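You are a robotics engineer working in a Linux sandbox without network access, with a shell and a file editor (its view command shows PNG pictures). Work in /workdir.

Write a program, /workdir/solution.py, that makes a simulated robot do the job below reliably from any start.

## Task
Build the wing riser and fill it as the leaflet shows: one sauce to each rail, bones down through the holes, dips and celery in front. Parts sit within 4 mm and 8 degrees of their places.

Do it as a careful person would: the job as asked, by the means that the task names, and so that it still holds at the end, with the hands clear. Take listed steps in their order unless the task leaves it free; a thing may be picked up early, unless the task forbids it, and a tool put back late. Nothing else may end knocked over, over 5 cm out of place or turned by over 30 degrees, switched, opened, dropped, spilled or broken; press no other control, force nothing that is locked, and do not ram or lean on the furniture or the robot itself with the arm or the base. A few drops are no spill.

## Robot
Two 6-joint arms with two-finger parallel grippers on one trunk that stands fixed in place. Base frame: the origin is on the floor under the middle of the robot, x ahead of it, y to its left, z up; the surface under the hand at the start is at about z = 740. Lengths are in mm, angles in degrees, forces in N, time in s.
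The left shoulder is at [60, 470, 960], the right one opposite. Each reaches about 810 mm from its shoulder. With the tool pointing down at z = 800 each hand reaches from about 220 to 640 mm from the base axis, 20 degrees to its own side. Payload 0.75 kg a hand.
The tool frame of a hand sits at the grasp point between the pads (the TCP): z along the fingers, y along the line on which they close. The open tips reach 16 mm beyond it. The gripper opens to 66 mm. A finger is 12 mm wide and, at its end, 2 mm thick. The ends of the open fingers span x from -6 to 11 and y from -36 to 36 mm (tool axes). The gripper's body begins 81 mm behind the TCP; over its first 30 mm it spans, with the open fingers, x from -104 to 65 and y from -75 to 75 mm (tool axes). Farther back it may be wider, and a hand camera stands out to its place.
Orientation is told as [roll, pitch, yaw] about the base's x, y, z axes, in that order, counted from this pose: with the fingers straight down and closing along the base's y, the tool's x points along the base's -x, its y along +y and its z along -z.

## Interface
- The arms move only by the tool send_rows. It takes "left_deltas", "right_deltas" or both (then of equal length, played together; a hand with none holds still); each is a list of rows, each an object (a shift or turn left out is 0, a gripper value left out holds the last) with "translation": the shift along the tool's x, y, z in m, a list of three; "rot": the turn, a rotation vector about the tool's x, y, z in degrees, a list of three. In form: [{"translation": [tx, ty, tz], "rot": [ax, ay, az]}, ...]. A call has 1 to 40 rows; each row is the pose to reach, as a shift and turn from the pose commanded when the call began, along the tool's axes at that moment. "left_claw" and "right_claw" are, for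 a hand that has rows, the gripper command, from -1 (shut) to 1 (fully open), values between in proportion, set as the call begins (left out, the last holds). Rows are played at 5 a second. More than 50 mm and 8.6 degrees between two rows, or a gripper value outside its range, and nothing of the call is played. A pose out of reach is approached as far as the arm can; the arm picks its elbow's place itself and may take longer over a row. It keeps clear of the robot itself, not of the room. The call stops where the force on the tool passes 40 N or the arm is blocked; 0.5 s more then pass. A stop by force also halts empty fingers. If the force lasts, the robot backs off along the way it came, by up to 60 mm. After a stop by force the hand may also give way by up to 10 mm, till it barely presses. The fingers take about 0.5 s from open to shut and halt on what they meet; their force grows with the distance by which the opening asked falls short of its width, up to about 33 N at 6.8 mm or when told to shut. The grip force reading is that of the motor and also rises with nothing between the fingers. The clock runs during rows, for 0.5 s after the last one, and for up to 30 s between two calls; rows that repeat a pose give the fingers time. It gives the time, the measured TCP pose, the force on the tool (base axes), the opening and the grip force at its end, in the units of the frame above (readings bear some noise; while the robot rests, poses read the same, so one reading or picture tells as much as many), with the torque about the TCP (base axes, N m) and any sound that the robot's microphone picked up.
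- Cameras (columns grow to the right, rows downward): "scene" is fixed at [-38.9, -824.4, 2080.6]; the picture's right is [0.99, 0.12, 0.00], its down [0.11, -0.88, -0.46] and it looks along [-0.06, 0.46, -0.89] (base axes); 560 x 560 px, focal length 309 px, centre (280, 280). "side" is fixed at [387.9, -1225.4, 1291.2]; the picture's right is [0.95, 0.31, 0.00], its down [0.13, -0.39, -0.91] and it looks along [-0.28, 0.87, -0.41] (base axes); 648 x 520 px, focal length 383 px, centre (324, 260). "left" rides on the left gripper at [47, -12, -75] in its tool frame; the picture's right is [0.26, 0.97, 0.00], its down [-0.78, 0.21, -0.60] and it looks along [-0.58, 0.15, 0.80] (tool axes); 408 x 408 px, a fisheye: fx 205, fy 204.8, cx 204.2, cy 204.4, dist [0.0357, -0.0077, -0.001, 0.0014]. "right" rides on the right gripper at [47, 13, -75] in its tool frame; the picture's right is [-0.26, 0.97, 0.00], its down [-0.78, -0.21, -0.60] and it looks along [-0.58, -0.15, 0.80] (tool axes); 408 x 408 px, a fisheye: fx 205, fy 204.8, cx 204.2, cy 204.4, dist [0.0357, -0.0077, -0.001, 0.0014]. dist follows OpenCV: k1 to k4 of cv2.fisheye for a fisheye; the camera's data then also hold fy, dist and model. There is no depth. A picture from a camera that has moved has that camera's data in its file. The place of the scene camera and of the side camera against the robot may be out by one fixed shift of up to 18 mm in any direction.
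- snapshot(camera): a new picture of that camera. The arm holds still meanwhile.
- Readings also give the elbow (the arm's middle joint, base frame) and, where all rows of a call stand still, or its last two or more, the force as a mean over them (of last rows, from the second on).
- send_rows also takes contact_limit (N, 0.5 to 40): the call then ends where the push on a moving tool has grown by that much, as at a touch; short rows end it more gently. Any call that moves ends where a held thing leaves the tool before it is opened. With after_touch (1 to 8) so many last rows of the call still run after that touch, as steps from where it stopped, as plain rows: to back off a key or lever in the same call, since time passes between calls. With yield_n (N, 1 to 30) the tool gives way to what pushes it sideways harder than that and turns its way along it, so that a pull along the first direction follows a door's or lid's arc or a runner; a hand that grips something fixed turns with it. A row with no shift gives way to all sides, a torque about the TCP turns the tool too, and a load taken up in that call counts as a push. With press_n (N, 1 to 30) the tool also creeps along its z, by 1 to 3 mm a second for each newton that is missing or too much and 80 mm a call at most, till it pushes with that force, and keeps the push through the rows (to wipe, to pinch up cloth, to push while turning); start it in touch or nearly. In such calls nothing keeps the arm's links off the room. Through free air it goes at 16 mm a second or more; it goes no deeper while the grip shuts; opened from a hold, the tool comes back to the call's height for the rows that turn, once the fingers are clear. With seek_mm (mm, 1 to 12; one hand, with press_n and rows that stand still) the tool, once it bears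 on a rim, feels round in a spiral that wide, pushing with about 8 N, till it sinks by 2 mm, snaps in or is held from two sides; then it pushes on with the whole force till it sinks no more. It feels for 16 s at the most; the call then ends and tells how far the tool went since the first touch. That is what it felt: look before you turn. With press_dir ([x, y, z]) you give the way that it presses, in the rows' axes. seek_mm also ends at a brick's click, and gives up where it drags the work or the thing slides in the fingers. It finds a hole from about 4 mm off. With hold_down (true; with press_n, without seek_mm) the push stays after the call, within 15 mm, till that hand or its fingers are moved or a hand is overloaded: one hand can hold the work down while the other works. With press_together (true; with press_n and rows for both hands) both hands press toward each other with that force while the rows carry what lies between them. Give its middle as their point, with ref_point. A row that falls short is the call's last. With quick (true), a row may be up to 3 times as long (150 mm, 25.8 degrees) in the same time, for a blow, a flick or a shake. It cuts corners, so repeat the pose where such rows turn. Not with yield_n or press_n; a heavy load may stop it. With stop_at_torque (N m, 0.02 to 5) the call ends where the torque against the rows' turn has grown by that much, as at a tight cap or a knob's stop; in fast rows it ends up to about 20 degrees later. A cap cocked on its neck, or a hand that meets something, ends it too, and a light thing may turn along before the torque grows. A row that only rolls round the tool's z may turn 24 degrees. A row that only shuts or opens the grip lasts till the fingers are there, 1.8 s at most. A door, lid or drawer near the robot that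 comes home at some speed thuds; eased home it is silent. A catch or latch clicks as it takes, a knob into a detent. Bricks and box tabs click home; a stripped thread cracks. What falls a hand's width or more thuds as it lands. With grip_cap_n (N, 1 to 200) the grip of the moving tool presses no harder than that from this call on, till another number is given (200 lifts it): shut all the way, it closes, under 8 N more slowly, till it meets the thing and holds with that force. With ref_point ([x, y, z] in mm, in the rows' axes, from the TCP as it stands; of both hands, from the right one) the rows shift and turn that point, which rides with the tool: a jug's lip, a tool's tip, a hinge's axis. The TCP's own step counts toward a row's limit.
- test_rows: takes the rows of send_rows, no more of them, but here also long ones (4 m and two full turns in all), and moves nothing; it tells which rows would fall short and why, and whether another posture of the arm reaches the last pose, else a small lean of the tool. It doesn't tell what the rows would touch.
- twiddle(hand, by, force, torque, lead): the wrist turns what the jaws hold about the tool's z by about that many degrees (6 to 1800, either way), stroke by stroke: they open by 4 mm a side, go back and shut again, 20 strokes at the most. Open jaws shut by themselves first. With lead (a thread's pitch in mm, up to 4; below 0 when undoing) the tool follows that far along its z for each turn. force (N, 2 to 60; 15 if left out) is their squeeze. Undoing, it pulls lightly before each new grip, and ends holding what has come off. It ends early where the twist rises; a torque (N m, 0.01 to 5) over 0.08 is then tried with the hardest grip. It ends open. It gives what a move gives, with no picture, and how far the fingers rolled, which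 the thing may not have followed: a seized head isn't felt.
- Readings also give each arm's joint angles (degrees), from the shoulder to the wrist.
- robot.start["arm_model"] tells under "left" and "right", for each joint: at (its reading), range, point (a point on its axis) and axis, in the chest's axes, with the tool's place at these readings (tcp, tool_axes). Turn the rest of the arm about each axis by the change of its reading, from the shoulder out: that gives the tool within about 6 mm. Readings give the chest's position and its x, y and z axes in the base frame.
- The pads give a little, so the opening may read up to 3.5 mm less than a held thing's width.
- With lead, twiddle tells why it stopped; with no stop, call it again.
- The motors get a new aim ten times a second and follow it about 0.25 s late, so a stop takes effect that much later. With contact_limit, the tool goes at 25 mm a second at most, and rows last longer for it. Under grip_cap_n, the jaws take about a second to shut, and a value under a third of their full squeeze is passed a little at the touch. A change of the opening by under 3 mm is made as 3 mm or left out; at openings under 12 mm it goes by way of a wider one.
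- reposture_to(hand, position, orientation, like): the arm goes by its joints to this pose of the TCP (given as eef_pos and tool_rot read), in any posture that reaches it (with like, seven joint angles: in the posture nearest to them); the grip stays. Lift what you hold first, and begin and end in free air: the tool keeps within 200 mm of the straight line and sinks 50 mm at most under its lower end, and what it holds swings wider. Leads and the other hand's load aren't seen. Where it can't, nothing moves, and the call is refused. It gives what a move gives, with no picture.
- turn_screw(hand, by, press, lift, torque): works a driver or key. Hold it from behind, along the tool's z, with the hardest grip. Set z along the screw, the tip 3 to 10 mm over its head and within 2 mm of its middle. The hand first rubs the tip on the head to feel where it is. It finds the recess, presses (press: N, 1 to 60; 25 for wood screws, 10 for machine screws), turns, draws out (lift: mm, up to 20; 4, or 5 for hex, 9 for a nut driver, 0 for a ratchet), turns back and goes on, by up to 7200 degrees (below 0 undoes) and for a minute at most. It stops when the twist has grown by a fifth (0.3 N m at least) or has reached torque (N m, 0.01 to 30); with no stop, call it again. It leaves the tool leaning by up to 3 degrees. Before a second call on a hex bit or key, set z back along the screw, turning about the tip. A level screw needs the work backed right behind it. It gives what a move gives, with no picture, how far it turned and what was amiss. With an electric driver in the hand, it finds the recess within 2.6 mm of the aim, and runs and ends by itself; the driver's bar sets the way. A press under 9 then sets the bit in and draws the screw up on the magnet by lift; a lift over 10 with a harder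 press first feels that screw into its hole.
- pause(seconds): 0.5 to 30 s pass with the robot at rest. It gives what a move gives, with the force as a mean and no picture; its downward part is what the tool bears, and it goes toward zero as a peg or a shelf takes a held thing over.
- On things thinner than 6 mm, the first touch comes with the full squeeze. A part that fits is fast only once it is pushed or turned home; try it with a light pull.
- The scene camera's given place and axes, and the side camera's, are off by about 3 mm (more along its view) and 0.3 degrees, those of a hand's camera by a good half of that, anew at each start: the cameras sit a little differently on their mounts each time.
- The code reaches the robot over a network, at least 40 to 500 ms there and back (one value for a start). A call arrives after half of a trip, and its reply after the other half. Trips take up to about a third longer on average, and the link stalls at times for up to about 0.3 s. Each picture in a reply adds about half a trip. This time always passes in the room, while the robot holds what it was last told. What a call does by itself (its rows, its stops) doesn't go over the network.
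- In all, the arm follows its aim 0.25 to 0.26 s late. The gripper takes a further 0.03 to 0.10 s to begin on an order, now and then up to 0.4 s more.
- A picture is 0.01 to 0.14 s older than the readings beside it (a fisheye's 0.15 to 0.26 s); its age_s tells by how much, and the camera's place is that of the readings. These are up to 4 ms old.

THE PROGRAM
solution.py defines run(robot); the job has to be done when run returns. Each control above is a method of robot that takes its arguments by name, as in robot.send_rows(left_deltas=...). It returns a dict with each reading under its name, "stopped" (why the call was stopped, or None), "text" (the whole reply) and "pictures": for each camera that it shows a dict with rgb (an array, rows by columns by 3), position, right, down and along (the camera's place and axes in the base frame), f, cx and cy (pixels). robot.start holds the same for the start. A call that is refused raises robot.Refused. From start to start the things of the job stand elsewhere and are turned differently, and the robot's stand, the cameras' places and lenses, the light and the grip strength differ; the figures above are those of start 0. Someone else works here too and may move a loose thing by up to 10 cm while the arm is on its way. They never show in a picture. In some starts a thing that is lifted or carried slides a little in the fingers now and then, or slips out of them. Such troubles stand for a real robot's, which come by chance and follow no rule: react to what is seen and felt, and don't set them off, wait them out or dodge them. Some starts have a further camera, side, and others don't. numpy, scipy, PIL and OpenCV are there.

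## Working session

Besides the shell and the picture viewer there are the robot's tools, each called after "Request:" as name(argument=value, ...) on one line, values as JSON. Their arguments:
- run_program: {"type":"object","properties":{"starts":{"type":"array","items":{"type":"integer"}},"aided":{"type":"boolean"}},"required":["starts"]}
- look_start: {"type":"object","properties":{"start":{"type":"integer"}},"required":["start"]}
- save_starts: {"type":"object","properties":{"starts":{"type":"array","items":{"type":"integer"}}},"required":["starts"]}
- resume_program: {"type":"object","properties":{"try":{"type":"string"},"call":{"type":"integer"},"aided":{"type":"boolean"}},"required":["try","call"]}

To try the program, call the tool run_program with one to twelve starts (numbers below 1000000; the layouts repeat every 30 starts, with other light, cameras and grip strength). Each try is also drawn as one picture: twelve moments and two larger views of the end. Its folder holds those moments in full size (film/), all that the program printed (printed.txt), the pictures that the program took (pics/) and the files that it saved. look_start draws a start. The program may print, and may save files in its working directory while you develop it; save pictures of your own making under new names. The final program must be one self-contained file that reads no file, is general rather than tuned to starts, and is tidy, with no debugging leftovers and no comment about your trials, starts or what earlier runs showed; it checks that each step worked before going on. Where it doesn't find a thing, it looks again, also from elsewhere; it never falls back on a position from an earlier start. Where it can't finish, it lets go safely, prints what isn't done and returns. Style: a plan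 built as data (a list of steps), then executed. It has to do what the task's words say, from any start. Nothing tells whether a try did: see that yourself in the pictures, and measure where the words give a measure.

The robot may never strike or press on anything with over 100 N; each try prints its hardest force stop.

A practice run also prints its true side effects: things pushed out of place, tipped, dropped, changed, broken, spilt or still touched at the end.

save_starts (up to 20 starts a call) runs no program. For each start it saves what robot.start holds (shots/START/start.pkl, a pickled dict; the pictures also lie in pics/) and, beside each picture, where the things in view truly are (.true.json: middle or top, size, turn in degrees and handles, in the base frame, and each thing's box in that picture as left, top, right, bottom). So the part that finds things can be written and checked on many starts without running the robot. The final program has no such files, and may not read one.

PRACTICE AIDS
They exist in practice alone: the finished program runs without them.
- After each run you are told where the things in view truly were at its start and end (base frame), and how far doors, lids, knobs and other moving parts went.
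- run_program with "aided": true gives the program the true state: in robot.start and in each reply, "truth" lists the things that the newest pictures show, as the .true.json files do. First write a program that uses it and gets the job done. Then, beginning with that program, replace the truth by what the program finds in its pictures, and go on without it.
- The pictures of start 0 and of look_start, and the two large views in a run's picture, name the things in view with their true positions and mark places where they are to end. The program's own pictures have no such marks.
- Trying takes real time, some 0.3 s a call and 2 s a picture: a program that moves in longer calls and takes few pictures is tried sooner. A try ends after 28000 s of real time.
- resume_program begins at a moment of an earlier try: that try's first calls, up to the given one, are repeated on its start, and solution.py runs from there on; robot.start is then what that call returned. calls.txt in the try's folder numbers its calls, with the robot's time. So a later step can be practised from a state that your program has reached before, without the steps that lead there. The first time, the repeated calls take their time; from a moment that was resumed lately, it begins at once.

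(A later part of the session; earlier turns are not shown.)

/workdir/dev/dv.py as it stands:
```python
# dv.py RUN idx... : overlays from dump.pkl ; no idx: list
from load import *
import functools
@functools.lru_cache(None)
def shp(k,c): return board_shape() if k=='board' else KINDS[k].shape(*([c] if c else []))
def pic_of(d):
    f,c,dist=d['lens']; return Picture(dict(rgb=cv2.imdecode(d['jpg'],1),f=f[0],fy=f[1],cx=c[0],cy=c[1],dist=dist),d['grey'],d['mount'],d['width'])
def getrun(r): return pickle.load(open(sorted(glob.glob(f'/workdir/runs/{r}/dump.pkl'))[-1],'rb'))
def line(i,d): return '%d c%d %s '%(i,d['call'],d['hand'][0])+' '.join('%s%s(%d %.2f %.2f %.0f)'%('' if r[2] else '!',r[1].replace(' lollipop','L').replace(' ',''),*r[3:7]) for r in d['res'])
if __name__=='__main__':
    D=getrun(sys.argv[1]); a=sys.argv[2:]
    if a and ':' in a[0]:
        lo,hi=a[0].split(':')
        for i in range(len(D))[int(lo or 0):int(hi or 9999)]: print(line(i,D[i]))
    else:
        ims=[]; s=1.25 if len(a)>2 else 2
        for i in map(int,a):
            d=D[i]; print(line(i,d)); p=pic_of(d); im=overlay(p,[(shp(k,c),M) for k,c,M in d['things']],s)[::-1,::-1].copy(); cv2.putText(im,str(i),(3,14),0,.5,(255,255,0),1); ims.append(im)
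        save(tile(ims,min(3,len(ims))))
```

```bash
cd /workdir/dev; python3 dv.py 031_start209 8:20 | cut -c1-330; python3 dv.py 031_start209 56:66 | cut -c1-200;  python3 dv.py 031_start209 13 14 15 56 59 61
```

```text
8 c37 l pan(168 0.84 1.00 6) rail(26 0.81 1.00 1) rail(64 0.66 0.99 1) rail(25 0.88 1.00 0) side(65 0.98 0.99 0) side(42 0.76 0.97 2)
9 c40 l board(133 0.96 1.00 2) !pan(113 0.59 1.00 1) rail(119 0.85 1.00 2) rail(152 0.70 1.00 0) rail(126 0.69 1.00 0) side(39 0.97 0.99 1) side(40 0.65 0.98 14)
10 c43 l pan(45 0.96 1.00 0) rail(128 0.85 1.00 6) rail(128 0.78 1.00 7) rail(147 0.79 1.00 1) side(73 0.95 1.00 3) !side(48 0.79 0.88 32)
11 c46 l pan(104 0.72 1.00 2) rail(46 0.80 1.00 1) rail(46 0.72 0.99 0) rail(20 0.70 1.00 0) side(62 0.85 0.97 3) !side(53 0.40 0.78 9)
12 c49 l board(111 0.94 1.00 1) pan(165 0.90 1.00 5) rail(73 0.95 1.00 2) rail(91 0.85 1.00 18) rail(70 0.76 1.00 4) side(53 1.00 1.00 1) side(58 0.60 0.94 6)
13 c54 r redcup(46 0.93 1.00 1) greencup(18 0.89 0.98 1) !palecup(0 0.00 0.00 0) yellowL(41 0.90 1.00 0) yellowL(28 0.86 0.99 0) yellowL(36 0.94 1.00 0) brownL(38 0.92 0.98 0) brownL(40 0.80 0.99 0) brownL(25 0.80 0.90 1) redL(26 0.96 0.97 0) redL(33 0.91 0.96 1) redL(43 0.77 1.00 0) celery(20 0.90 1.00 1) celery(23 1.00 1.00 1)
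14 c57 r board(188 0.95 0.98 4) !redcup(7 0.86 0.86 2) greencup(45 0.98 1.00 3) palecup(46 1.00 1.00 2) yellowL(34 1.00 1.00 2) yellowL(43 0.86 1.00 4) yellowL(45 0.78 1.00 3) brownL(47 0.94 1.00 1) brownL(22 0.95 1.00 0) brownL(40 0.80 0.98 2) redL(41 0.95 0.99 0) redL(48 0.81 1.00 0) redL(12 0.92 1.00 0) celery(16 0.94 1.00 0)
15 c60 r !redcup(0 0.00 0.00 0) greencup(44 0.95 1.00 0) palecup(51 0.90 1.00 2) !yellowL(0 0.00 0.00 0) yellowL(39 0.72 1.00 1) yellowL(30 1.00 1.00 3) brownL(46 0.80 1.00 1) !brownL(0 0.00 0.00 0) brownL(38 0.71 0.98 1) redL(41 0.95 0.98 0) redL(40 0.80 1.00 0) !redL(0 0.00 0.00 0) celery(32 0.81 1.00 1) celery(33 0.94 1.00 1)
16 c63 r redcup(47 0.98 1.00 0) greencup(35 0.71 0.96 0) palecup(57 0.72 1.00 14) yellowL(38 0.76 1.00 0) yellowL(20 0.85 1.00 2) !yellowL(11 0.82 1.00 0) brownL(33 0.76 1.00 0) brownL(35 0.80 1.00 1) !brownL(0 0.00 0.00 0) redL(23 0.83 0.96 0) !redL(6 0.33 1.00 0) redL(35 0.77 1.00 0) celery(20 1.00 1.00 0) celery(15 0.73 1.00 
17 c66 r redcup(38 1.00 1.00 1) greencup(41 0.98 1.00 1) palecup(51 0.76 1.00 11) yellowL(49 0.84 1.00 2) yellowL(36 0.72 1.00 1) yellowL(38 0.84 1.00 2) brownL(44 0.80 1.00 0) brownL(41 0.66 1.00 2) brownL(26 0.81 1.00 1) redL(36 0.67 0.98 0) redL(38 0.66 1.00 1) redL(36 0.69 1.00 1) !celery(12 0.50 1.00 0) !celery(0 0.00 0.00 
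18 c72 l rail(154 0.73 1.00 1) pan(166 0.86 1.00 1) board(53 0.92 0.94 6) rail(166 1.00 1.00 2) !side(45 0.22 0.50 4) rail(155 0.96 1.00 21) !side(0 0.00 0.00 0)
19 c74 l rail(145 0.86 1.00 1) pan(168 0.79 1.00 1) rail(155 0.98 1.00 1) board(17 1.00 0.57 1) !side(42 0.19 0.35 3) rail(142 0.96 0.98 7) !side(0 0.00 0.00 0)
56 c176 l rail(58 0.93 1.00 0) side(99 0.57 0.73 21) rail(57 1.00 0.98 2) !board(0 0.00 0.00 0) rail(58 0.93 1.00 0)
57 c178 l rail(55 1.00 1.00 0) side(109 0.65 0.72 10) rail(49 1.00 1.00 1) !board(0 0.00 0.00 0) rail(27 0.93 1.00 0)
58 c180 l rail(58 0.93 1.00 0) side(121 0.60 0.68 6) rail(39 0.92 1.00 1) !board(0 0.00 0.00 0) !rail(2 1.00 1.00 0)
59 c185 l !side(73 0.42 0.55 3) side(57 0.53 0.69 1) !side(53 0.53 0.60 33) !side(37 0.76 0.78 38) side(49 0.55 0.65 2) side(45 0.40 0.56 2) side(64 0.55 0.72 0) side(64 0.55 0.70 1) side(65 0.60 0.77
60 c193 l board(107 0.80 0.90 1) !side(75 0.43 0.53 2) side(69 0.48 0.58 1) !side(70 0.44 0.52 4) !side(50 0.54 0.63 33) side(39 0.62 0.71 1) side(43 0.65 0.75 1) side(53 0.70 0.82 0) side(66 0.62 0.7
61 c194 r board(292 0.80 0.99 2) side(54 0.98 1.00 3) side(59 0.95 0.98 9) side(57 0.98 1.00 1) side(47 0.98 1.00 1) !side(11 0.64 1.00 0) side(18 0.83 0.99 8) side(42 0.36 0.76 2) !side(42 0.29 0.72 
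62 c196 l board(106 0.73 0.89 0) side(70 0.47 0.55 4) side(70 0.51 0.57 2) side(66 0.45 0.55 5) !side(29 0.55 0.69 50) side(41 0.59 0.69 2) side(31 0.74 0.82 6) side(60 0.70 0.83 0) side(61 0.59 0.80 
63 c197 r board(293 0.81 1.00 1) side(55 0.96 0.98 3) side(58 0.95 0.97 5) side(59 0.98 0.98 0) side(14 0.64 0.99 5) side(25 1.00 0.98 0) side(26 0.96 0.99 8) side(41 0.39 0.74 0) side(40 0.38 0.72 1)
64 c199 l board(105 0.74 0.91 0) !side(72 0.43 0.52 2) !side(75 0.40 0.51 1) side(67 0.42 0.56 3) !side(38 0.29 0.53 9) !side(48 0.48 0.70 33) side(34 0.65 0.86 6) side(63 0.65 0.82 1) side(61 0.69 0.
65 c200 r board(287 0.82 0.99 0) side(56 0.96 0.97 1) side(56 0.96 0.97 1) side(56 0.96 0.97 1) side(27 1.00 0.98 0) side(22 0.95 0.99 0) side(29 0.83 0.98 3) side(35 0.43 0.72 1) side(36 0.44 0.72 2)
13 c54 r redcup(46 0.93 1.00 1) greencup(18 0.89 0.98 1) !palecup(0 0.00 0.00 0) yellowL(41 0.90 1.00 0) yellowL(28 0.86 0.99 0) yellowL(36 0.94 1.00 0) brownL(38 0.92 0.98 0) brownL(40 0.80 0.99 0) brownL(25 0.80 0.90 1) redL(26 0.96 0.97 0) redL(33 0.91 0.96 1) redL(43 0.77 1.00 0) celery(20 0.90 1.00 1) celery(23 1.00 1.00 1)
14 c57 r board(188 0.95 0.98 4) !redcup(7 0.86 0.86 2) greencup(45 0.98 1.00 3) palecup(46 1.00 1.00 2) yellowL(34 1.00 1.00 2) yellowL(43 0.86 1.00 4) yellowL(45 0.78 1.00 3) brownL(47 0.94 1.00 1) brownL(22 0.95 1.00 0) brownL(40 0.80 0.98 2) redL(41 0.95 0.99 0) redL(48 0.81 1.00 0) redL(12 0.92 1.00 0) celery(16 0.94 1.00 0) celery(15 0.60 1.00 1)
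15 c60 r !redcup(0 0.00 0.00 0) greencup(44 0.95 1.00 0) palecup(51 0.90 1.00 2) !yellowL(0 0.00 0.00 0) yellowL(39 0.72 1.00 1) yellowL(30 1.00 1.00 3) brownL(46 0.80 1.00 1) !brownL(0 0.00 0.00 0) brownL(38 0.71 0.98 1) redL(41 0.95 0.98 0) redL(40 0.80 1.00 0) !redL(0 0.00 0.00 0) celery(32 0.81 1.00 1) celery(33 0.94 1.00 1)
56 c176 l rail(58 0.93 1.00 0) side(99 0.57 0.73 21) rail(57 1.00 0.98 2) !board(0 0.00 0.00 0) rail(58 0.93 1.00 0)
59 c185 l !side(73 0.42 0.55 3) side(57 0.53 0.69 1) !side(53 0.53 0.60 33) !side(37 0.76 0.78 38) side(49 0.55 0.65 2) side(45 0.40 0.56 2) side(64 0.55 0.72 0) side(64 0.55 0.70 1) side(65 0.60 0.77 1) side(57 0.53 0.69 1) side(62 0.52 0.69 1) side(58 0.47 0.63 0) side(48 0.56 0.70 0) !side(74 0.39 0.52 4) side(71 0.45 0.60 1) !side(72 0.50 0.55 4) !side(71 0.45 0.50 7) rail(52 0.85 1.00 1) !side(78 0.42 0.53 3) rail(28 0.71 1.00 0) !board(0 0.00 0.00 0) !rail(13 0.31 1.00 0)
61 c194 r board(292 0.80 0.99 2) side(54 0.98 1.00 3) side(59 0.95 0.98 9) side(57 0.98 1.00 1) side(47 0.98 1.00 1) !side(11 0.64 1.00 0) side(18 0.83 0.99 8) side(42 0.36 0.76 2) !side(42 0.29 0.72 1) side(40 0.33 0.76 1) side(40 0.30 0.72 1) side(59 0.95 0.98 9) side(60 0.90 0.97 9) side(30 0.37 0.89 6) side(30 0.40 0.87 6) side(26 0.81 0.94 0) side(19 0.79 0.94 0) side(25 0.92 0.99 0) side(22 0.95 0.99 0) !side(8 0.88 1.00 0) board(290 0.80 0.99 1) side(53 0.98 1.00 3) rail(74 0.93 1.00 5)
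```

View /tmp/v.png

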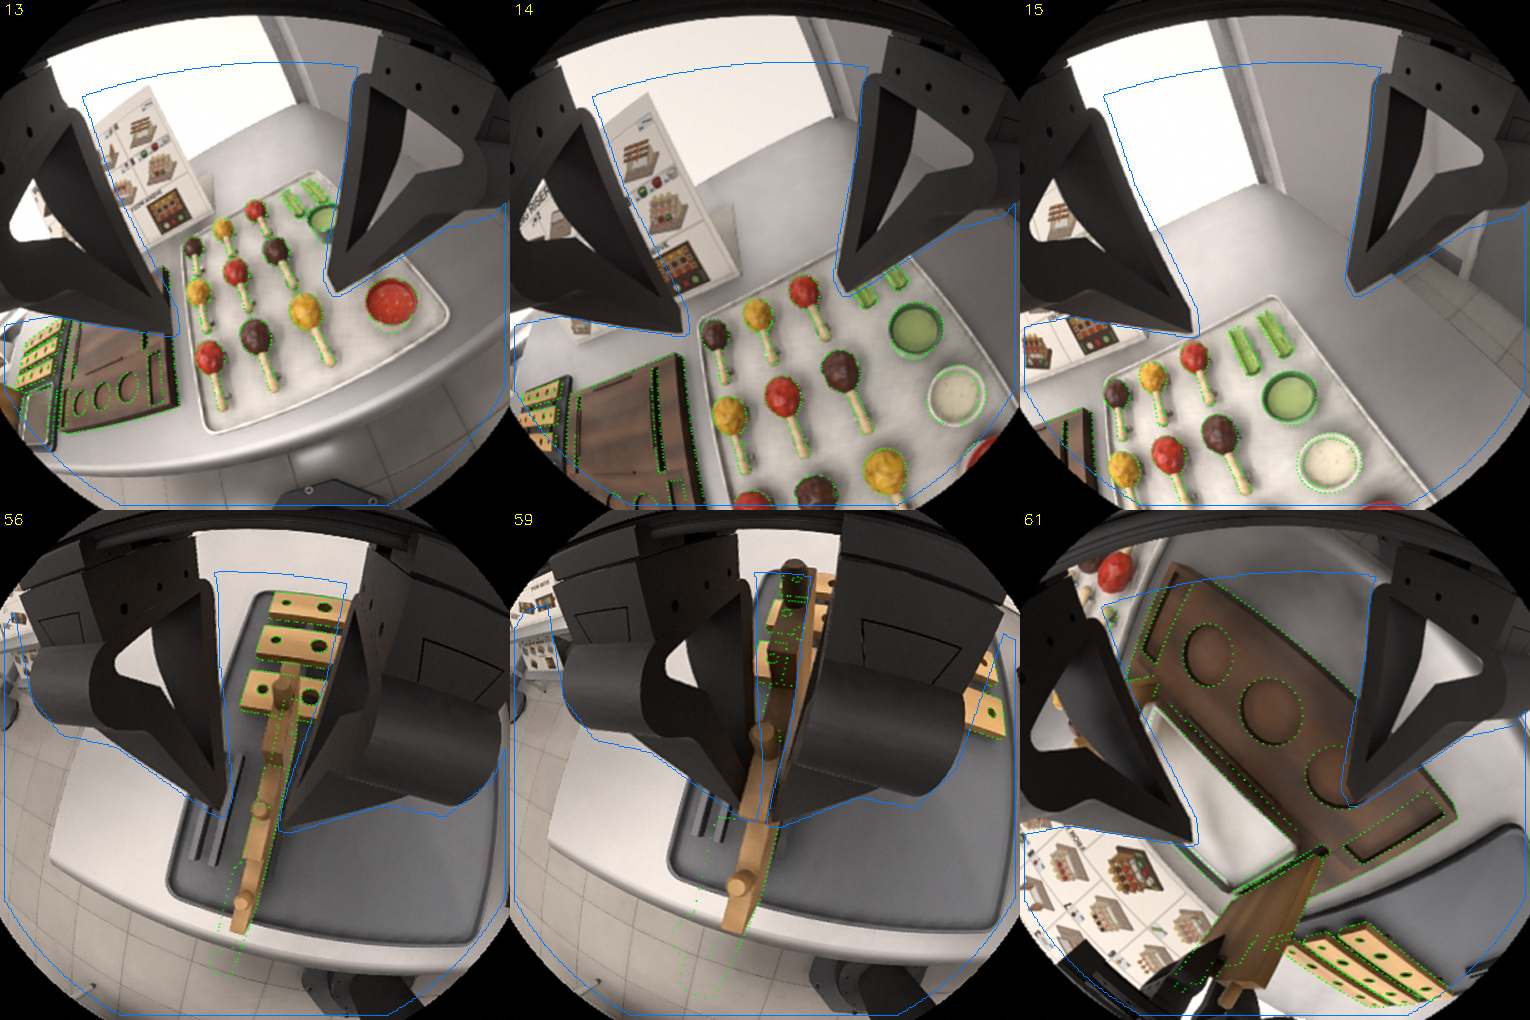

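```bash
cd /workdir/dev; python3 dv.py 031_start209 8 9 10 11 12 7 >/dev/null; cat /tmp/mv.py; cat rp.py | head -40
```

```text
import sys; sys.path.insert(0,'/workdir/dev')
from load import *
D=pickle.load(open(f'/workdir/runs/{sys.argv[1]}/dump.pkl','rb')); last=None
for i,d in enumerate(D):
    t=d['truth']; t=t['things'] if isinstance(t,dict) else t
    s=sorted((x['centre'],x['yaw'],x['tilt']) for x in t if sys.argv[2] in x['name'])
    if s and (last is None or any(x not in last for x in s)): print(i,d['call'],s); last=(last or [])+s
# rp.py RUN state [n]: replay the pictures of a put phase through check_hold
from dv import *
def replay(run,si,n=99,verbose=True):
    D=getrun(run); SS=pickle.load(open(f'/workdir/runs/{run}/states.pkl','rb')); job=restore(run,si); W=job.world
    hand=[h for h in SIDE if W.held(h)][0]; t=W.held(hand); step=job.todo[0]; car=job.carriers(step)
    Q=[d for d in D if SS[si]['call']<d['call']<=SS[si+1]['call']]
    def picture(h):
        d=Q.pop(0); assert d['hand']==h
        return pic_of(d)
    job.picture=picture; l0=t.local.copy(); out=[]
    while Q and n:
        n-=1
        if Q[0]['hand']!=hand or not is_held(t.grip,Q[0]['width']): break
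        w=OTHER[hand] if len(Q)>1 and Q[1]['hand']!=hand else None
        for h in SIDE:
            if np.abs(W.joints[h]-Q[0]['joints'][h]).max()>0: W.moved(h,Q[0]['joints'][h])
        W.widths[hand]=Q[0]['width']
        if w: W.widths[w]=Q[1]['width']
        c=Q[0]['call']; OPT.clear(); seen=job.check_hold(hand,*car,watcher=w,carried=not out)
        seat=job.seat(step); turn=min(symmetries(t.kind),key=lambda s:np.linalg.norm(twist_of(inverse(seat@s)@W.where(t))[:3])); seat=seat@turn
        inh=twist_of(t.local@inverse(l0)); off=W.where(t)[:3,3]-seat[:3,3]; r=twist_of(inverse(seat)@W.where(t))[:3]
        out.append((inh,off,r))
        if verbose: print(c,'inhand',inh.round(1),'off',off.round(1),'rot',r.round(1),'play',W.errors[hand][PLAY][3:].round(1),' '.join(OPT))
    return out
OPT=[]
_cmp=World.compare
def compare(s,h,p,t,extra=0.0):
    r=_cmp(s,h,p,t,extra)
    if not np.isscalar(extra) and t.parent in SIDE and len(OPT)<4: OPT.append('%d/%.2f/%.0f'%(r[0].seen,r[0].edges,r[0].misfit))
    return r
World.compare=compare
if __name__=='__main__': replay(sys.argv[1],int(sys.argv[2]),*map(int,sys.argv[3:]))
```

View /tmp/v.png

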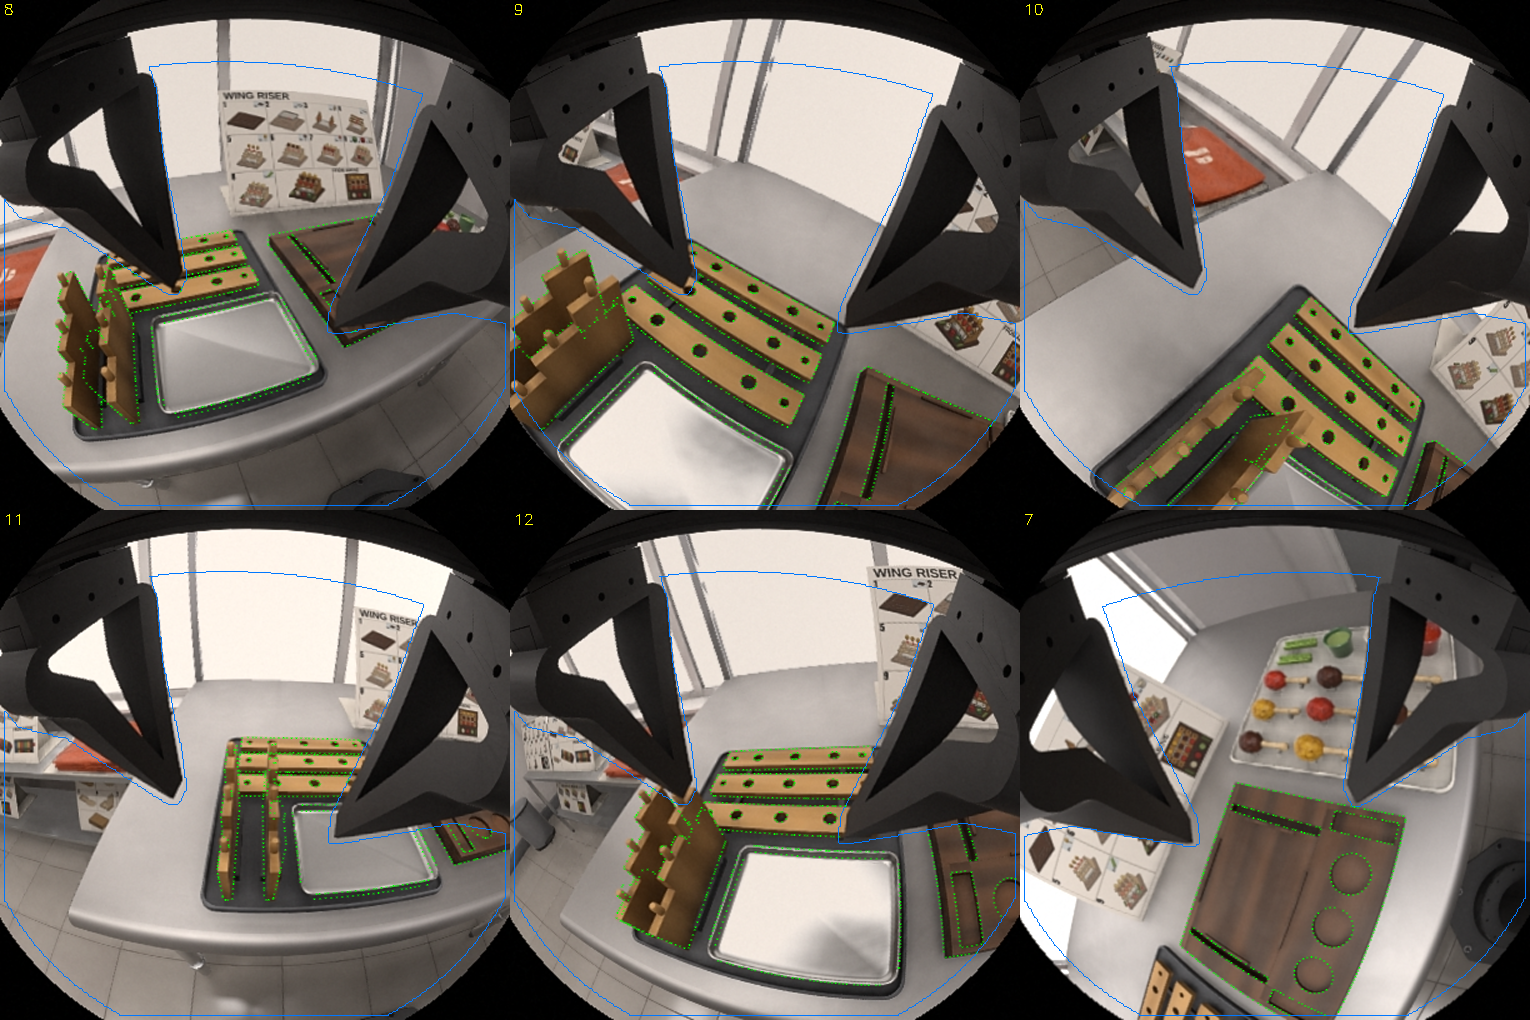

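```bash
cd /workdir; cat src/h_cell.py; cat src/d_world.py
```

```text
# ---------------------------------------------------------------- moving and looking

SHOVED = (1, 1, 4, 6, 6, 1)


def denies(fit):
    return fit.seen > 25 and fit.edges < 0.4 and fit.inside < 0.5


class Cell(Rig):
    """Moves the hands clear of everything, and looks at things."""

    def __init__(self, robot):
        super().__init__(robot)
        self.back, self.floor, self.fixtures = 660.0, TABLE, []

    def scene(self, hand):
        bodies = self.world.bodies(hand, [self.world.held(hand)]) + self.fixtures + [(PLATFORM_SHAPE, pose())]
        return Scene(bodies, self.back, self.floor)

    def scene_about(self, thing):
        """All but the hands and this part.

        While the part lies as it was found, the trays keep their place against it, and where it seems sunk in its
        support, that gives way.  For a part that no grip has suited, only its support counts, not the trays' rims.
        """
        where = self.world.where(thing)
        drift = np.zeros(3) if thing.found is None else (where - thing.found)[:3, 3]
        trays = [(shape, shifted(at, drift * (np.linalg.norm(drift) < 9))) for shape, at in self.fixtures]
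        lowest = apply(where, thing.shape.cloud)[:, 2].min()
        under = [at[2, 3] + TRAY - TABLE for shape, at in trays
                 if shape.radius > 100 and np.all(np.abs(apply(inverse(at), where[:3, 3])[:2]) < shape.high[:2])]
        sunk = max(max(under, default=TABLE) - lowest, 0)
        bodies = [(other.shape, self.world.where(other)) for other in self.world.things if other is not thing]
        if thing.hemmed_in:
            return Scene(bodies, self.back, max(under, default=TABLE) - sunk - 1)
        return Scene(bodies + [(shape, shifted(at, -Z * sunk)) for shape, at in trays], self.back, TABLE - sunk)

    def readings_for(self, hand, tool):
        q = self.world.readings_for(hand, tool)
        if np.isnan(q).any():
            raise Trouble(f"the {hand} hand can't reach {np.round(tool[:3, 3])}")
        return q

    def try_travel(self, hand, goal, tries=12):
        """Go to a tool pose or to joint readings, if there is a clear route that the robot can take."""
        goal = self.readings_for(hand, goal) if goal.ndim == 2 else goal
        for route in itertools.islice(clear_routes(self.world, hand, goal, self.scene(hand)), tries):
            if self.can_follow(hand, route):
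                self.follow(hand, route, pace=28 if self.world.held(hand) else 42)
                return True
        return False

    def travel(self, hand, goal):
        """Go there; an empty hand that is in the way makes room."""
        other = OTHER[hand]
        if not (self.try_travel(hand, goal)
                or not self.world.held(other) and self.try_travel(other, REST) and self.try_travel(hand, goal)):
            raise Trouble(f"no clear way for the {hand} hand")

    def rest(self, hand):
        if np.abs(self.world.joints[hand] - REST).max() > 6:
            self.travel(hand, REST)

    def come_clear(self, hand):
        """Leave whatever the hand is near: upward with its load, or else backward with wider fingers."""
        world, tool, load = self.world, self.world.tool(hand), self.world.held(hand)
        points = apply(world.where(load), load.shape.cloud) if load else apply(tool, hand_points(world.widths[hand]))
        if self.scene(hand).clearance(points, 15) < 15:
            if not load:
                self.set_fingers(hand, min(world.widths[hand] + 10, OPEN))
            self.withdraw(hand, shifted(tool, Z * (KINDS[load.kind].entry + 10)) if load else backed(tool))

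    def withdraw(self, hand, tool):
        """Go straight to a pose away from the work; where the arm can't, go as far straight up, or raise it by its shoulder."""
        world, now = self.world, self.world.tool(hand)
        distance = np.linalg.norm((tool - now)[:3, 3])
        for goal in (tool, shifted(now, Z * distance)):
            q = world.readings_for(hand, goal)
            if np.isfinite(q).all() and self.can_follow(hand, [q - self.lag(hand, q, np.sign(q - world.joints[hand]))]):
                return self.glide(hand, goal, free=False)
        self.follow(hand, [world.joints[hand] - [0, distance / 10, 0, 0, 0, 0]], pace=12, free=False)

    def glide(self, hand, *tools, pace=16.0, free=True):
        """Go in straight lines through these tool poses."""
        line = [self.world.tool(hand)]
        for tool in tools:
            start, count = line[-1], int(np.linalg.norm(tool[:3, 3] - line[-1][:3, 3]) / 16) + 1
            line += [blend(start, tool, (k + 1) / count) for k in range(count)]
        self.follow(hand, [self.readings_for(hand, tool) for tool in line[1:]], pace, free)

    def settle(self, hand, tool, within, tries=4, up_and_down=2.0):
        """Correct the hand till it is near enough to the pose."""
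        for _ in range(tries):
            now = self.world.tool(hand)
            off = now[:3, 3] - tool[:3, 3]
            if np.hypot(*off[:2]) < within and abs(off[2]) < up_and_down and np.abs(twist_of(inverse(tool) @ now)[:3]).max() < 0.4 + within / 2:
                return
            self.glide(hand, tool, pace=24)

    def look(self, hand, *wanted, picture=None):
        """Match what is near the camera to a picture; gives those of the wanted things that fit."""
        world, picture = self.world, picture or self.picture(hand)
        back = inverse(world.camera(hand))
        ranges = {thing: apply(back @ world.where(thing), thing.shape.middle) for thing in world.things}
        near = [thing for thing, at in ranges.items() if thing not in wanted and at[2] > 0 and not (thing.step and thing.kind == "pan")
                and np.linalg.norm(at) < 200 + 1.5 * thing.shape.radius]
        near.sort(key=lambda thing: np.linalg.norm(ranges[thing]) / thing.shape.radius)
        seen = []
        for thing in near[:1] + list(wanted) + near[1:6]:
            fit, good = world.observe(hand, picture, thing)
            if good or (thing in wanted or fit.misfit > MISFIT) and self.catch_up(hand, picture, thing):
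                seen.append(thing)
        return [thing for thing in wanted if thing in seen]

    def witness(self, pictures, thing, *beside):
        """Look with several cameras; the thing counts as seen only if none shows something else in its place."""
        seen = [other for eye, picture in pictures.items() for other in self.look(eye, *beside, thing, picture=picture)]
        if seen.count(thing) < len(pictures) and any(denies(self.world.compare(*view, thing)[0]) for view in pictures.items()):
            return [other for other in seen if other is not thing]
        return seen

    def catch_up(self, hand, picture, thing):
        """Follow a thing that has been shoved a little, by itself or with the board; tells whether that fits the picture."""
        world = self.world
        if thing.parent in SIDE:
            return False
        if thing.step:
            world.loosen(thing, shaken_by(thing, 0.6))
            if world.observe(hand, picture, thing)[1]:
                return True
        fit = world.compare(hand, picture, thing, level_spread(world.where(thing), SHOVED))[0]
        if fit.seen < (70 if thing.kind == "board" else 25) or fit.edges < 0.7 or fit.inside < 0.7 or fit.misfit > MISFIT:
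            return False
        moved = thing.parent if thing.step and thing.kind in ("side", "rail") and fit.seen > 70 else thing
        world.loosen(moved, level_spread(world.where(moved), SHOVED))
        return world.observe(hand, picture, thing)[1]

    def viewpoints(self, hand, points, distance, liking):
        """Tool poses from which the hand's camera sees the points, the best first; `liking` rates lines of sight."""
        world, target, to_tool = self.world, np.mean(points, 0), inverse(self.world.mount(hand))
        aim = inverse(frame(apply(to_tool, [12, 0, 120]), Y)) @ to_tool
        ways = np.array([-(heading(azimuth) * np.sin(slope * RAD) + Z * np.cos(slope * RAD))
                         for azimuth in range(0, 360, 20) for slope in (12, 28, 42, 55, 66)])
        eyes = np.array([frame(way, np.cross(Z, way), target - far * distance * way) for way in ways for far in (1, 1.3)])
        bodies = world.bodies(hand)
        shaded = np.array([hidden(points, eye[:3, 3], bodies).mean() for eye in eyes])
        poses = eyes[:, None] @ np.array([pose(turn=Z * roll) @ aim for roll in range(0, 360, 30)])
        costs = strain(world, hand, poses) + np.nan_to_num(np.abs(solve(hand, poses) - world.joints[hand]).max(-1)) / 150
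        costs += (4 * shaded - liking(eyes[:, :3, 2]) + np.arange(len(eyes)) % 2 * 0.7)[:, None]
        scene, outline = self.scene(hand), hand_points(world.widths[hand])
        for eye, roll in zip(*np.unravel_index(np.argsort(costs.ravel())[:400], costs.shape)):
            if np.isfinite(costs[eye, roll]) and scene.clearance(apply(poses[eye, roll], outline), 40) >= 40:
                costs[eye] = np.inf
                yield poses[eye, roll]

    def go_and_see(self, hand, points, distance, liking):
        """Bring the hand's camera to where it sees the points; tells whether there is such a place."""
        if self.world.widths[hand] < OPEN - 8:
            self.set_fingers(hand, OPEN)
        tools = itertools.islice(self.viewpoints(hand, np.atleast_2d(points), distance, liking), 12)
        return any(self.try_travel(hand, tool, tries=2) for tool in tools)


# ---------------------------------------------------------------- the filter

# An arm's errors: joint offsets, sag under its weight, the camera's mount, the stand, and play in the joints.
OFFSET, SAG, MOUNT, STAND, PLAY = slice(0, 6), slice(6, 10), slice(10, 16), slice(16, 22), slice(22, 28)
ARM_SPREAD = np.r_[1.0, 1.0, 1.0, 3.5, 3.5, 3.5, [1.2] * 4, [0.2] * 3, 1.3, 1.3, 2.5, 0.4, 0.4, 0.1, [2.5] * 3,
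                   0.07, 0.09, 0.11, 0.25, 0.2, 0.2]
PICTURE_FLOOR = np.diag([0.08] * 6) ** 2
MISFIT = 27


def spread_of(*sigmas):
    return np.diag(np.square(sigmas, dtype=float))


def level_spread(where, sigmas):
    """A spread given about and along the room's axes, in the frame of a thing at this pose."""
    change = adjoint(pose(turn=where[:3, :3].T))
    return change @ spread_of(*sigmas) @ change.T


def shaken_by(thing, distance):
    """The spread of a thing whose every end may have moved by about this much."""
    return spread_of(*[distance / thing.shape.radius / RAD] * 3, *[distance] * 3)


class Thing:
    """A part, with its pose in the frame of its parent: the room (None), a hand, or another part."""

    def __init__(self, kind, shape, states, colour=None):
        self.kind, self.shape, self.states, self.colour = kind, shape, states, colour
        self.parent, self.local = None, np.eye(4)
        self.step, self.views, self.grip, self.found, self.origin = None, 0, None, None, None
        self.misses, self.hunches, self.hemmed_in = [], [], False

    def __str__(self):
        return f"{self.colour} {self.kind}" if self.colour else self.kind


class World:
    """An extended Kalman filter over the errors of both arms and the poses of the parts."""

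    def __init__(self, mounts, joints):
        self.mounts, self.joints = mounts, dict(joints)
        self.errors = {hand: np.zeros(len(ARM_SPREAD)) for hand in SIDE}
        self.states = {hand: np.arange(len(ARM_SPREAD)) + k * len(ARM_SPREAD) for k, hand in enumerate(SIDE)}
        self.covariance = spread_of(*ARM_SPREAD, *ARM_SPREAD)
        self.things, self.widths = [], dict.fromkeys(SIDE, OPEN)

    # ------------------------------------------------------------ arms

    @staticmethod
    def bending(hand, q):
        """How far each unit of sag turns each joint."""
        tool, axes, points = forward(hand, q)
        masses = [(apply(tool, -110 * Z), 1.0, 4), (points[3], 0.5, 2), (points[2], 1.0, 1)]
        table = np.zeros((6, 4))
        for joint, scale in zip(range(1, 5), (1000, 400, 90, 90)):
            moment = sum(mass * (at - points[joint]) for at, mass, last in masses if joint <= last)
            table[joint, joint - 1] = (moment[1] * -axes[joint, 0] + moment[0] * axes[joint, 1]) / scale
        return table

    def stand(self, hand):
        root = pose(shoulder(hand))
        return root @ small_pose(self.errors[hand][STAND]) @ inverse(root)

    def joint_error(self, hand, q):
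        e = self.errors[hand]
        return e[OFFSET] + e[PLAY] + self.bending(hand, q) @ e[SAG]

    def tool(self, hand, q=None):
        """Where the tool truly is at these joint readings."""
        q = self.joints[hand] if q is None else q
        return self.stand(hand) @ forward(hand, q + self.joint_error(hand, q))[0]

    def readings_for(self, hand, tool):
        """The joint readings at which the tool truly is at this pose; NaN out of reach."""
        true = solve(hand, inverse(self.stand(hand)) @ tool)
        if np.isnan(true).any():
            return true
        return true - self.joint_error(hand, true - self.joint_error(hand, true))

    def mount(self, hand):
        return self.mounts[hand] @ small_pose(self.errors[hand][MOUNT])

    def camera(self, hand):
        return self.tool(hand) @ self.mount(hand)

    def moved(self, hand, q, shaken=False):
        """Take new joint readings; the play is drawn anew as far as the joints have turned."""
        kept = np.exp(-np.abs(q - self.joints[hand]).sum() / 25 - 2 * shaken) * 0.97
        play = self.states[hand][PLAY]
        self.errors[hand][PLAY] *= kept
        self.covariance[play] *= kept
        self.covariance[:, play] *= kept
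        self.covariance[play, play] += (1 - kept ** 2) * ARM_SPREAD[PLAY] ** 2
        self.joints[hand] = q

    # ------------------------------------------------------------ poses and their slopes

    def where(self, node):
        if node is None:
            return np.eye(4)
        return self.tool(node) if node in SIDE else self.where(node.parent) @ node.local

    def slope(self, node):
        """How the node's pose, as a twist in the base frame, changes with the filter's states."""
        if node is None:
            return np.zeros((6, len(self.covariance)))
        if node not in SIDE:
            slope = self.slope(node.parent)
            slope[:, node.states] = adjoint(self.where(node))
            return slope
        q, states, slope = self.joints[node], self.states[node], self.slope(None)
        _, axes, points = forward(node, q + self.joint_error(node, q))
        joints = np.vstack([axes.T, np.cross(points, axes).T * RAD])
        slope[:, states[OFFSET]] = slope[:, states[PLAY]] = joints
        slope[:, states[SAG]] = joints @ self.bending(node, q)
        slope[:, states[STAND]] = adjoint(pose(shoulder(node)))
        return slope

    def camera_slope(self, hand):
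        slope = self.slope(hand)
        slope[:, self.states[hand][MOUNT]] = adjoint(self.camera(hand))
        return slope

    def doubt(self, node, against, at):
        """The covariance of the node's pose against another's, as a twist in the frame `at`."""
        slope = adjoint(inverse(at)) @ (self.slope(node) - self.slope(against))
        return slope @ self.covariance @ slope.T

    # ------------------------------------------------------------ things

    def create(self, kind, shape, colour=None):
        """A thing that has its states in the filter, but is not among the things found yet."""
        count = len(self.covariance)
        self.covariance = np.pad(self.covariance, (0, 6))
        return Thing(kind, shape, np.arange(count, count + 6), colour)

    def put(self, thing, parent, local, spread):
        """Forget what was known of the thing, and start from this pose."""
        thing.parent, thing.local = parent, local
        self.covariance[thing.states] = self.covariance[:, thing.states] = 0
        self.loosen(thing, spread)

    def loosen(self, thing, spread):
        self.covariance[np.ix_(thing.states, thing.states)] += spread

    def attach(self, thing, parent):
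        """Let the thing ride on another parent from where it is."""
        where = self.where(thing)
        change = np.eye(len(self.covariance))
        change[thing.states] = adjoint(inverse(where)) @ (self.slope(thing) - self.slope(parent))
        self.covariance = change @ self.covariance @ change.T
        thing.parent, thing.local = parent, inverse(self.where(parent)) @ where

    def forearm(self, hand, q=None):
        _, axes, points = forward(hand, self.joints[hand] if q is None else q)
        return frame(SIDE[hand] * axes[3], axes[1], points[3])

    def bodies(self, hand, without=()):
        """The shapes and poses of all that is about a hand, with the other arm."""
        other = OTHER[hand]
        return ([(thing.shape, self.where(thing)) for thing in self.things if thing not in without]
                + [(hand_shape(round(self.widths[other])), self.tool(other)), (FOREARM_SHAPE, self.forearm(other))])

    def held(self, hand):
        return next((thing for thing in self.things if thing.parent == hand), None)

    def grasps(self, hand):
        return is_held(self.held(hand).grip, self.widths[hand])

    # ------------------------------------------------------------ measurements

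    def correct(self, slope, information, pull, shrink=True):
        """Take in a measurement of slope @ states, given in information form."""
        shared = self.covariance @ slope.T
        gain = shared @ np.linalg.inv(np.eye(len(pull)) + information @ slope @ shared)
        step = gain @ pull
        for hand in SIDE:
            self.errors[hand] += step[self.states[hand]]
        for thing in self.things:
            thing.local = thing.local @ small_pose(step[thing.states])
        if shrink:
            self.covariance -= gain @ information @ shared.T
            self.covariance = (self.covariance + self.covariance.T) / 2

    @contextlib.contextmanager
    def trial(self):
        """Whatever is taken in meanwhile is forgotten afterwards."""
        errors = {hand: error.copy() for hand, error in self.errors.items()}
        covariance, poses = self.covariance.copy(), [thing.local for thing in self.things]
        yield
        self.errors, self.covariance = errors, covariance
        for thing, local in zip(self.things, poses):
            thing.local = local

    def level(self, thing):
        """Take in that a thing is not rolled about its x, which the outline of a stick hardly tells."""
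        where = self.where(thing)
        roll = np.arctan2(where[2, 1], where[2, 2]) / RAD
        self.correct((adjoint(inverse(where)) @ self.slope(thing))[:1], np.array([[4.0]]), np.array([-4 * roll]))

    def compare(self, hand, picture, thing, extra=0.0):
        """Match the thing to the picture without taking the result in."""
        camera, where = self.camera(hand), self.where(thing)
        slope = adjoint(inverse(where)) @ (self.slope(thing) - self.camera_slope(hand))
        spread = slope @ self.covariance @ slope.T + PICTURE_FLOOR + extra
        others = [(shape, inverse(camera) @ at) for shape, at in self.bodies(hand, [thing])]
        return match(picture, thing.shape, inverse(camera) @ where, others, spread), slope, spread

    def observe(self, hand, picture, thing, edges=0.45, inside=0.55):
        """Match the thing to the picture and take the result in, if it fits; gives the match and whether it did."""
        for again in (True, True, False):
            found, slope, spread = self.compare(hand, picture, thing)
            if found.seen < 12 or found.edges < edges or found.inside < inside or found.misfit > MISFIT:
                return found, False
            pull = (found.information + np.linalg.inv(spread)) @ found.twist
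            damping = np.linalg.inv(np.eye(6) + found.information @ PICTURE_FLOOR)
            far = again and (np.abs(found.twist[:3]).max() > 3 or np.abs(found.twist[3:]).max() > 12)
            self.correct(slope, damping @ found.information, damping @ pull, shrink=not far)
            if thing.kind == "celery" and thing.parent not in SIDE:
                self.level(thing)
            if not far:
                return found, True
```

```bash
cd /workdir; cat /tmp/av.py; cat src/c_vision.py | sed -n 60,223p
```

```text
import sys,time; sys.path.insert(0,'/workdir/dev')
from dv import *
ims=[]
for a in sys.argv[1:]:
    run,si=a.split(':'); si=int(si); D=getrun(run); SS=pickle.load(open(f'/workdir/runs/{run}/states.pkl','rb'))
    Q=[d for d in D if SS[si]['call']<d['call']<=SS[si+1]['call']][:2]
    job=restore(run,si); W=job.world; hand=[h for h in SIDE if W.held(h)][0]; t=W.held(hand); car=job.carriers(job.todo[0]); P=[pic_of(d) for d in Q]; PP=list(P)
    job.picture=lambda h:PP.pop(0)
    for h in SIDE: W.moved(h,Q[0]['joints'][h])
    for d in Q: W.widths[d['hand']]=d['width']
    job.check_hold(hand,*car,watcher=OTHER[hand])
    for d,p in zip(Q,P):
        M=inverse(W.camera(d['hand']))@W.where(t); M0=min((m for k,c,m in d['things'] if k==t.kind),key=lambda m:np.linalg.norm((m-M)[:3,3])); s=4 if t.shape.radius<60 else 2
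        im=overlay(p,[(t.shape,M0)],s,(0,0,255)); im=overlay(p,[(t.shape,M)],s,(255,0,0),im)
        u=(p.project(apply(M,t.shape.middle))*s).astype(int)+200; ims.append(np.pad(im,((200,200),(200,200),(0,0)))[u[1]-180:u[1]+180,u[0]-190:u[0]+190][::-1,::-1])
save(tile(ims[0::2]+ims[1::2],len(ims)//2))
        self.clear = self.clear_of_hand(inverse(mount), width)

    def project(self, points):
        off = np.hypot(points[..., 0], points[..., 1]) + 1e-9
        theta = np.minimum(np.arctan2(off, points[..., 2]), 1.7)
        bent = theta * np.polyval([*self.dist[::-1], 1], theta ** 2)
        return points[..., :2] * (bent / off)[..., None] * self.focal + self.centre

    def rays(self, pixels):
        flat = (np.asarray(pixels, float) - self.centre) / self.focal
        theta = bent = np.linalg.norm(flat, axis=-1, keepdims=True) + 1e-9
        for _ in range(5):
            theta = bent / np.polyval([*self.dist[::-1], 1], theta ** 2)
        return np.concatenate([flat / bent * np.sin(theta), np.cos(theta)], -1)

    def clear_of_hand(self, to_camera, width):
        mask = np.zeros(self.rgb.shape[:2], np.uint8)
        cv2.circle(mask, tuple(np.round(self.centre).astype(int).tolist()), int(1.13 * self.focal[0]), 1, -1)
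        for side, depths in itertools.product((-1, 1), [(17, 0, -16, -33), (-33, -41, -53, -81)]):
            finger = (finger_surface(depths, 8) + Y * width / 2) * [1, side, 1]
            pixels = np.round(self.project(apply(to_camera, finger))).astype(np.int32)
            cv2.fillConvexPoly(mask, cv2.convexHull(pixels), 0)
        rows, columns = np.indices(mask.shape)
        mask[self.rays(np.dstack([columns, rows])) @ (to_camera[:3, :3] @ BODY_EDGE) > 0] = 0
        mask[[0, -1]] = mask[:, [0, -1]] = 0
        return cv2.erode(mask, np.ones((5, 5), np.uint8)).astype(np.float32)


def lookup(image, pixels):
    """The image's values at an array of pixels, 0 outside it."""
    flat = np.asarray(pixels, np.float32)
    return cv2.remap(image, flat if flat.ndim == 3 else flat[None], None, cv2.INTER_LINEAR)[slice(None) if flat.ndim == 3 else 0]


def hidden(points, eye, bodies):
    """Which points lie behind one of the bodies, each a shape and its pose."""
    out = np.zeros(len(points), bool)
    for shape, where in bodies:
        back = inverse(where)
        start = apply(back, eye)
        way = apply(back, points) - start
        reach = 1 - 1.0 / np.linalg.norm(way, axis=1)
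        nearest = np.clip(((shape.middle - start) * way).sum(1) / (way * way).sum(1), 0, 1)
        near = np.flatnonzero(np.linalg.norm(start + way * nearest[:, None] - shape.middle, axis=1) < shape.radius)
        if not len(near):
            continue
        for centre, half, form in zip(shape.centres, shape.halves, shape.forms):
            scale = half * {BALL: 0.92, DRUM: [0.92, 0.92, 1], BOX: 1}[form] - 0.3
            o, d = (start - centre) / scale, way[near] / scale + 1e-12
            a, b = (-1 - o) / d, (1 - o) / d
            enter, leave = np.minimum(a, b).max(1), np.maximum(a, b).min(1)
            if form != BOX:
                o, d = (o, d) if form == BALL else (o[:2], d[:, :2])
                middle = -(d @ o) / (d * d).sum(1)
                chord = np.sqrt(np.maximum(middle ** 2 - (o @ o - 1) / (d * d).sum(1), 0))
                enter, leave = np.maximum(enter, middle - chord), np.minimum(leave, middle + chord)
            out[near] |= (enter < leave) & (enter < reach[near]) & (leave > 0)
    return out


Match = namedtuple("Match", "twist information seen edges inside misfit")
NO_MATCH = Match(None, None, 0, 0.0, 0.0, 0.0)
SPREAD = np.random.default_rng(0).standard_normal((400, 6))


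class Outline:
    """The visible edge samples of a shape at one pose, and the edges that the picture has near them."""

    def __init__(self, picture, shape, in_camera, others, covariance):
        eye = inverse(in_camera)[:3, 3]
        index, outward = shape.outline(eye)
        pixels = picture.project(apply(in_camera, shape.points[index]))
        kept = np.unique(np.round(pixels / 3.5), axis=0, return_index=True)[1]
        kept = kept[lookup(picture.clear, pixels[kept]) > 0.99] if len(kept) else kept
        kept = kept[~hidden(apply(in_camera, shape.points[index[kept]]), np.zeros(3), others + [(shape, in_camera)] * (not shape.hollow))]
        self.count = len(kept)
        if self.count < 6:
            return
        index, outward = index[kept], outward[kept]
        points = shape.points[index]
        along = np.cross(outward, unit(eye - points))
        self.pixels = picture.project(apply(in_camera, points))
        tangent = unit(picture.project(apply(in_camera, points + 0.05 * along)) - self.pixels)
        self.normal = tangent[:, ::-1] * [1, -1]
        gain = ((picture.project(apply(in_camera, points + 0.05 * outward)) - self.pixels) * self.normal).sum(1) / 0.05
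        self.normal *= np.sign(gain)[:, None]
        self.gain = np.abs(gain)
        self.slope = np.c_[np.cross(points, outward) * RAD, outward] * self.gain[:, None]
        self.spread = np.sqrt(np.einsum("ij,jk,ik->i", self.slope, covariance, self.slope))
        self.cue, self.index = shape.cue[index], index
        self.search(picture, int(np.clip(3 * np.percentile(self.spread, 80) + 3, 4, 45)))

    def search(self, picture, reach):
        steps = np.arange(-reach - 3, reach + 4)
        across = self.pixels[:, None] + self.normal[:, None] * steps[:, None]
        sideways = self.normal[:, None, ::-1] * [1, -1]
        colour = sum(lookup(picture.colour, across + k * sideways) for k in (-1, 0, 1)) / 3
        cues = np.zeros((2, *across.shape[:2]), np.float32)
        for k in np.unique(self.cue):
            cues[:, self.cue == k] = [lookup(maps[k], across[self.cue == k]) for maps in (picture.cues, picture.hints)]
        clear = lookup(picture.clear, across) > 0.99
        change = np.linalg.norm(colour[:, 2:] - colour[:, :-2], axis=2)
        before, here, after = change[:, 1:-3], change[:, 2:-2], change[:, 3:-1]
        inner, outer = (cues[..., :-6] + cues[..., 1:-5]) / 2, (cues[..., 6:] + cues[..., 5:-1]) / 2
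        peak = (here >= before) & (here > after) & clear[:, 1:-5] & clear[:, 5:-1]
        fitting = np.maximum(ramp(inner - outer, 0.12, 0.5).max(0), 0.7 * inner[1] * ramp(here, 6, 26))
        self.strength = peak * ramp(here, 4, 16) * np.where(self.cue[:, None] == CUES.index("any"), 0.8, fitting)
        self.offset = steps[3:-3] + np.clip((before - after) / (2 * (before - 2 * here + after) - 1e-6), -0.5, 0.5)
        self.inner, self.outer, self.reach = inner.max(0), outer.max(0), reach

    def scores(self, shifts, blur):
        """How well the edges agree with each row of predicted shifts."""
        soft = np.zeros_like(self.strength)
        size = int(2.5 * blur) + 1
        padded = np.pad(self.strength, ((0, 0), (size, size)))
        for k in range(-size, size + 1):
            soft = np.maximum(soft, padded[:, size + k:padded.shape[1] - size + k] * np.exp(-0.5 * (k / blur) ** 2))
        column = np.clip(np.round(shifts).astype(int) + self.reach, 0, 2 * self.reach)
        return soft[np.arange(self.count), column].sum(-1)

    def refine(self, twist, prior, stiffness, noise, widths):
        """Robust least squares against a prior twist; gives the twist, its information and each sample's share."""
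        rows = np.arange(self.count)
        for width in widths:
            shift = self.slope @ twist
            share = self.strength / (1 + ((self.offset - shift[:, None]) / (width * noise[:, None])) ** 2) ** 2
            best = share.argmax(1)
            share, target = share[rows, best], self.offset[rows, best]
            weighted = self.slope * (share / (max(width / 2, 1) * noise) ** 2)[:, None]
            information = weighted.T @ self.slope
            twist = np.linalg.solve(information + stiffness, weighted.T @ target + stiffness @ prior)
        return twist, information, share


def match(picture, shape, in_camera, others, covariance):
    """Fit a shape to a picture; the covariance and the twist found are in the shape's frame."""
    stiffness = np.linalg.inv(covariance)
    total, spread = np.zeros(6), covariance
    for _ in range(4):
        outline = Outline(picture, shape, in_camera @ small_pose(total), others, spread)
        if outline.count < 6:
            return NO_MATCH
        noise = np.hypot(0.6, shape.roughness * outline.gain)
        width = np.percentile(outline.spread, 70)
        starts = [np.zeros(6)]
        if width > 1.5:
            tries = SPREAD @ np.linalg.cholesky(spread).T
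            score = outline.scores(tries @ outline.slope.T, max(1.2, width / 3)) - (SPREAD ** 2).sum(1)
            starts += list(tries[np.argsort(-score)[:4]])
        widths = np.geomspace(max(width, 3), 2, 8)
        fits = [outline.refine(start, -total, stiffness, noise, widths) for start in starts]
        step, information, share = max(fits, key=lambda f: f[2].sum() - 0.5 * (total + f[0]) @ stiffness @ (total + f[0]))
        total = twist_of(small_pose(total) @ small_pose(step))
        shift = outline.slope @ step
        if np.abs(shift).max() < 2.5:
            break
        spread = 6 * np.linalg.inv(information + 5 * stiffness)
    at = np.arange(outline.count), np.clip(np.round(shift).astype(int) + outline.reach, 0, 2 * outline.reach)
    coloured, fits = ~np.isin(outline.cue, [CUES.index("light"), CUES.index("any")]), share > 0.25
    telling = fits | ~coloured | (np.minimum(outline.inner[at], outline.outer[at]) < 0.6)
    return Match(total, information, int(telling.sum()), fits.sum() / max(telling.sum(), 1),
                 np.where(coloured, outline.inner[at], 1)[coloured | fits].mean() if coloured.any() else 1.0, total @ stiffness @ total)
```

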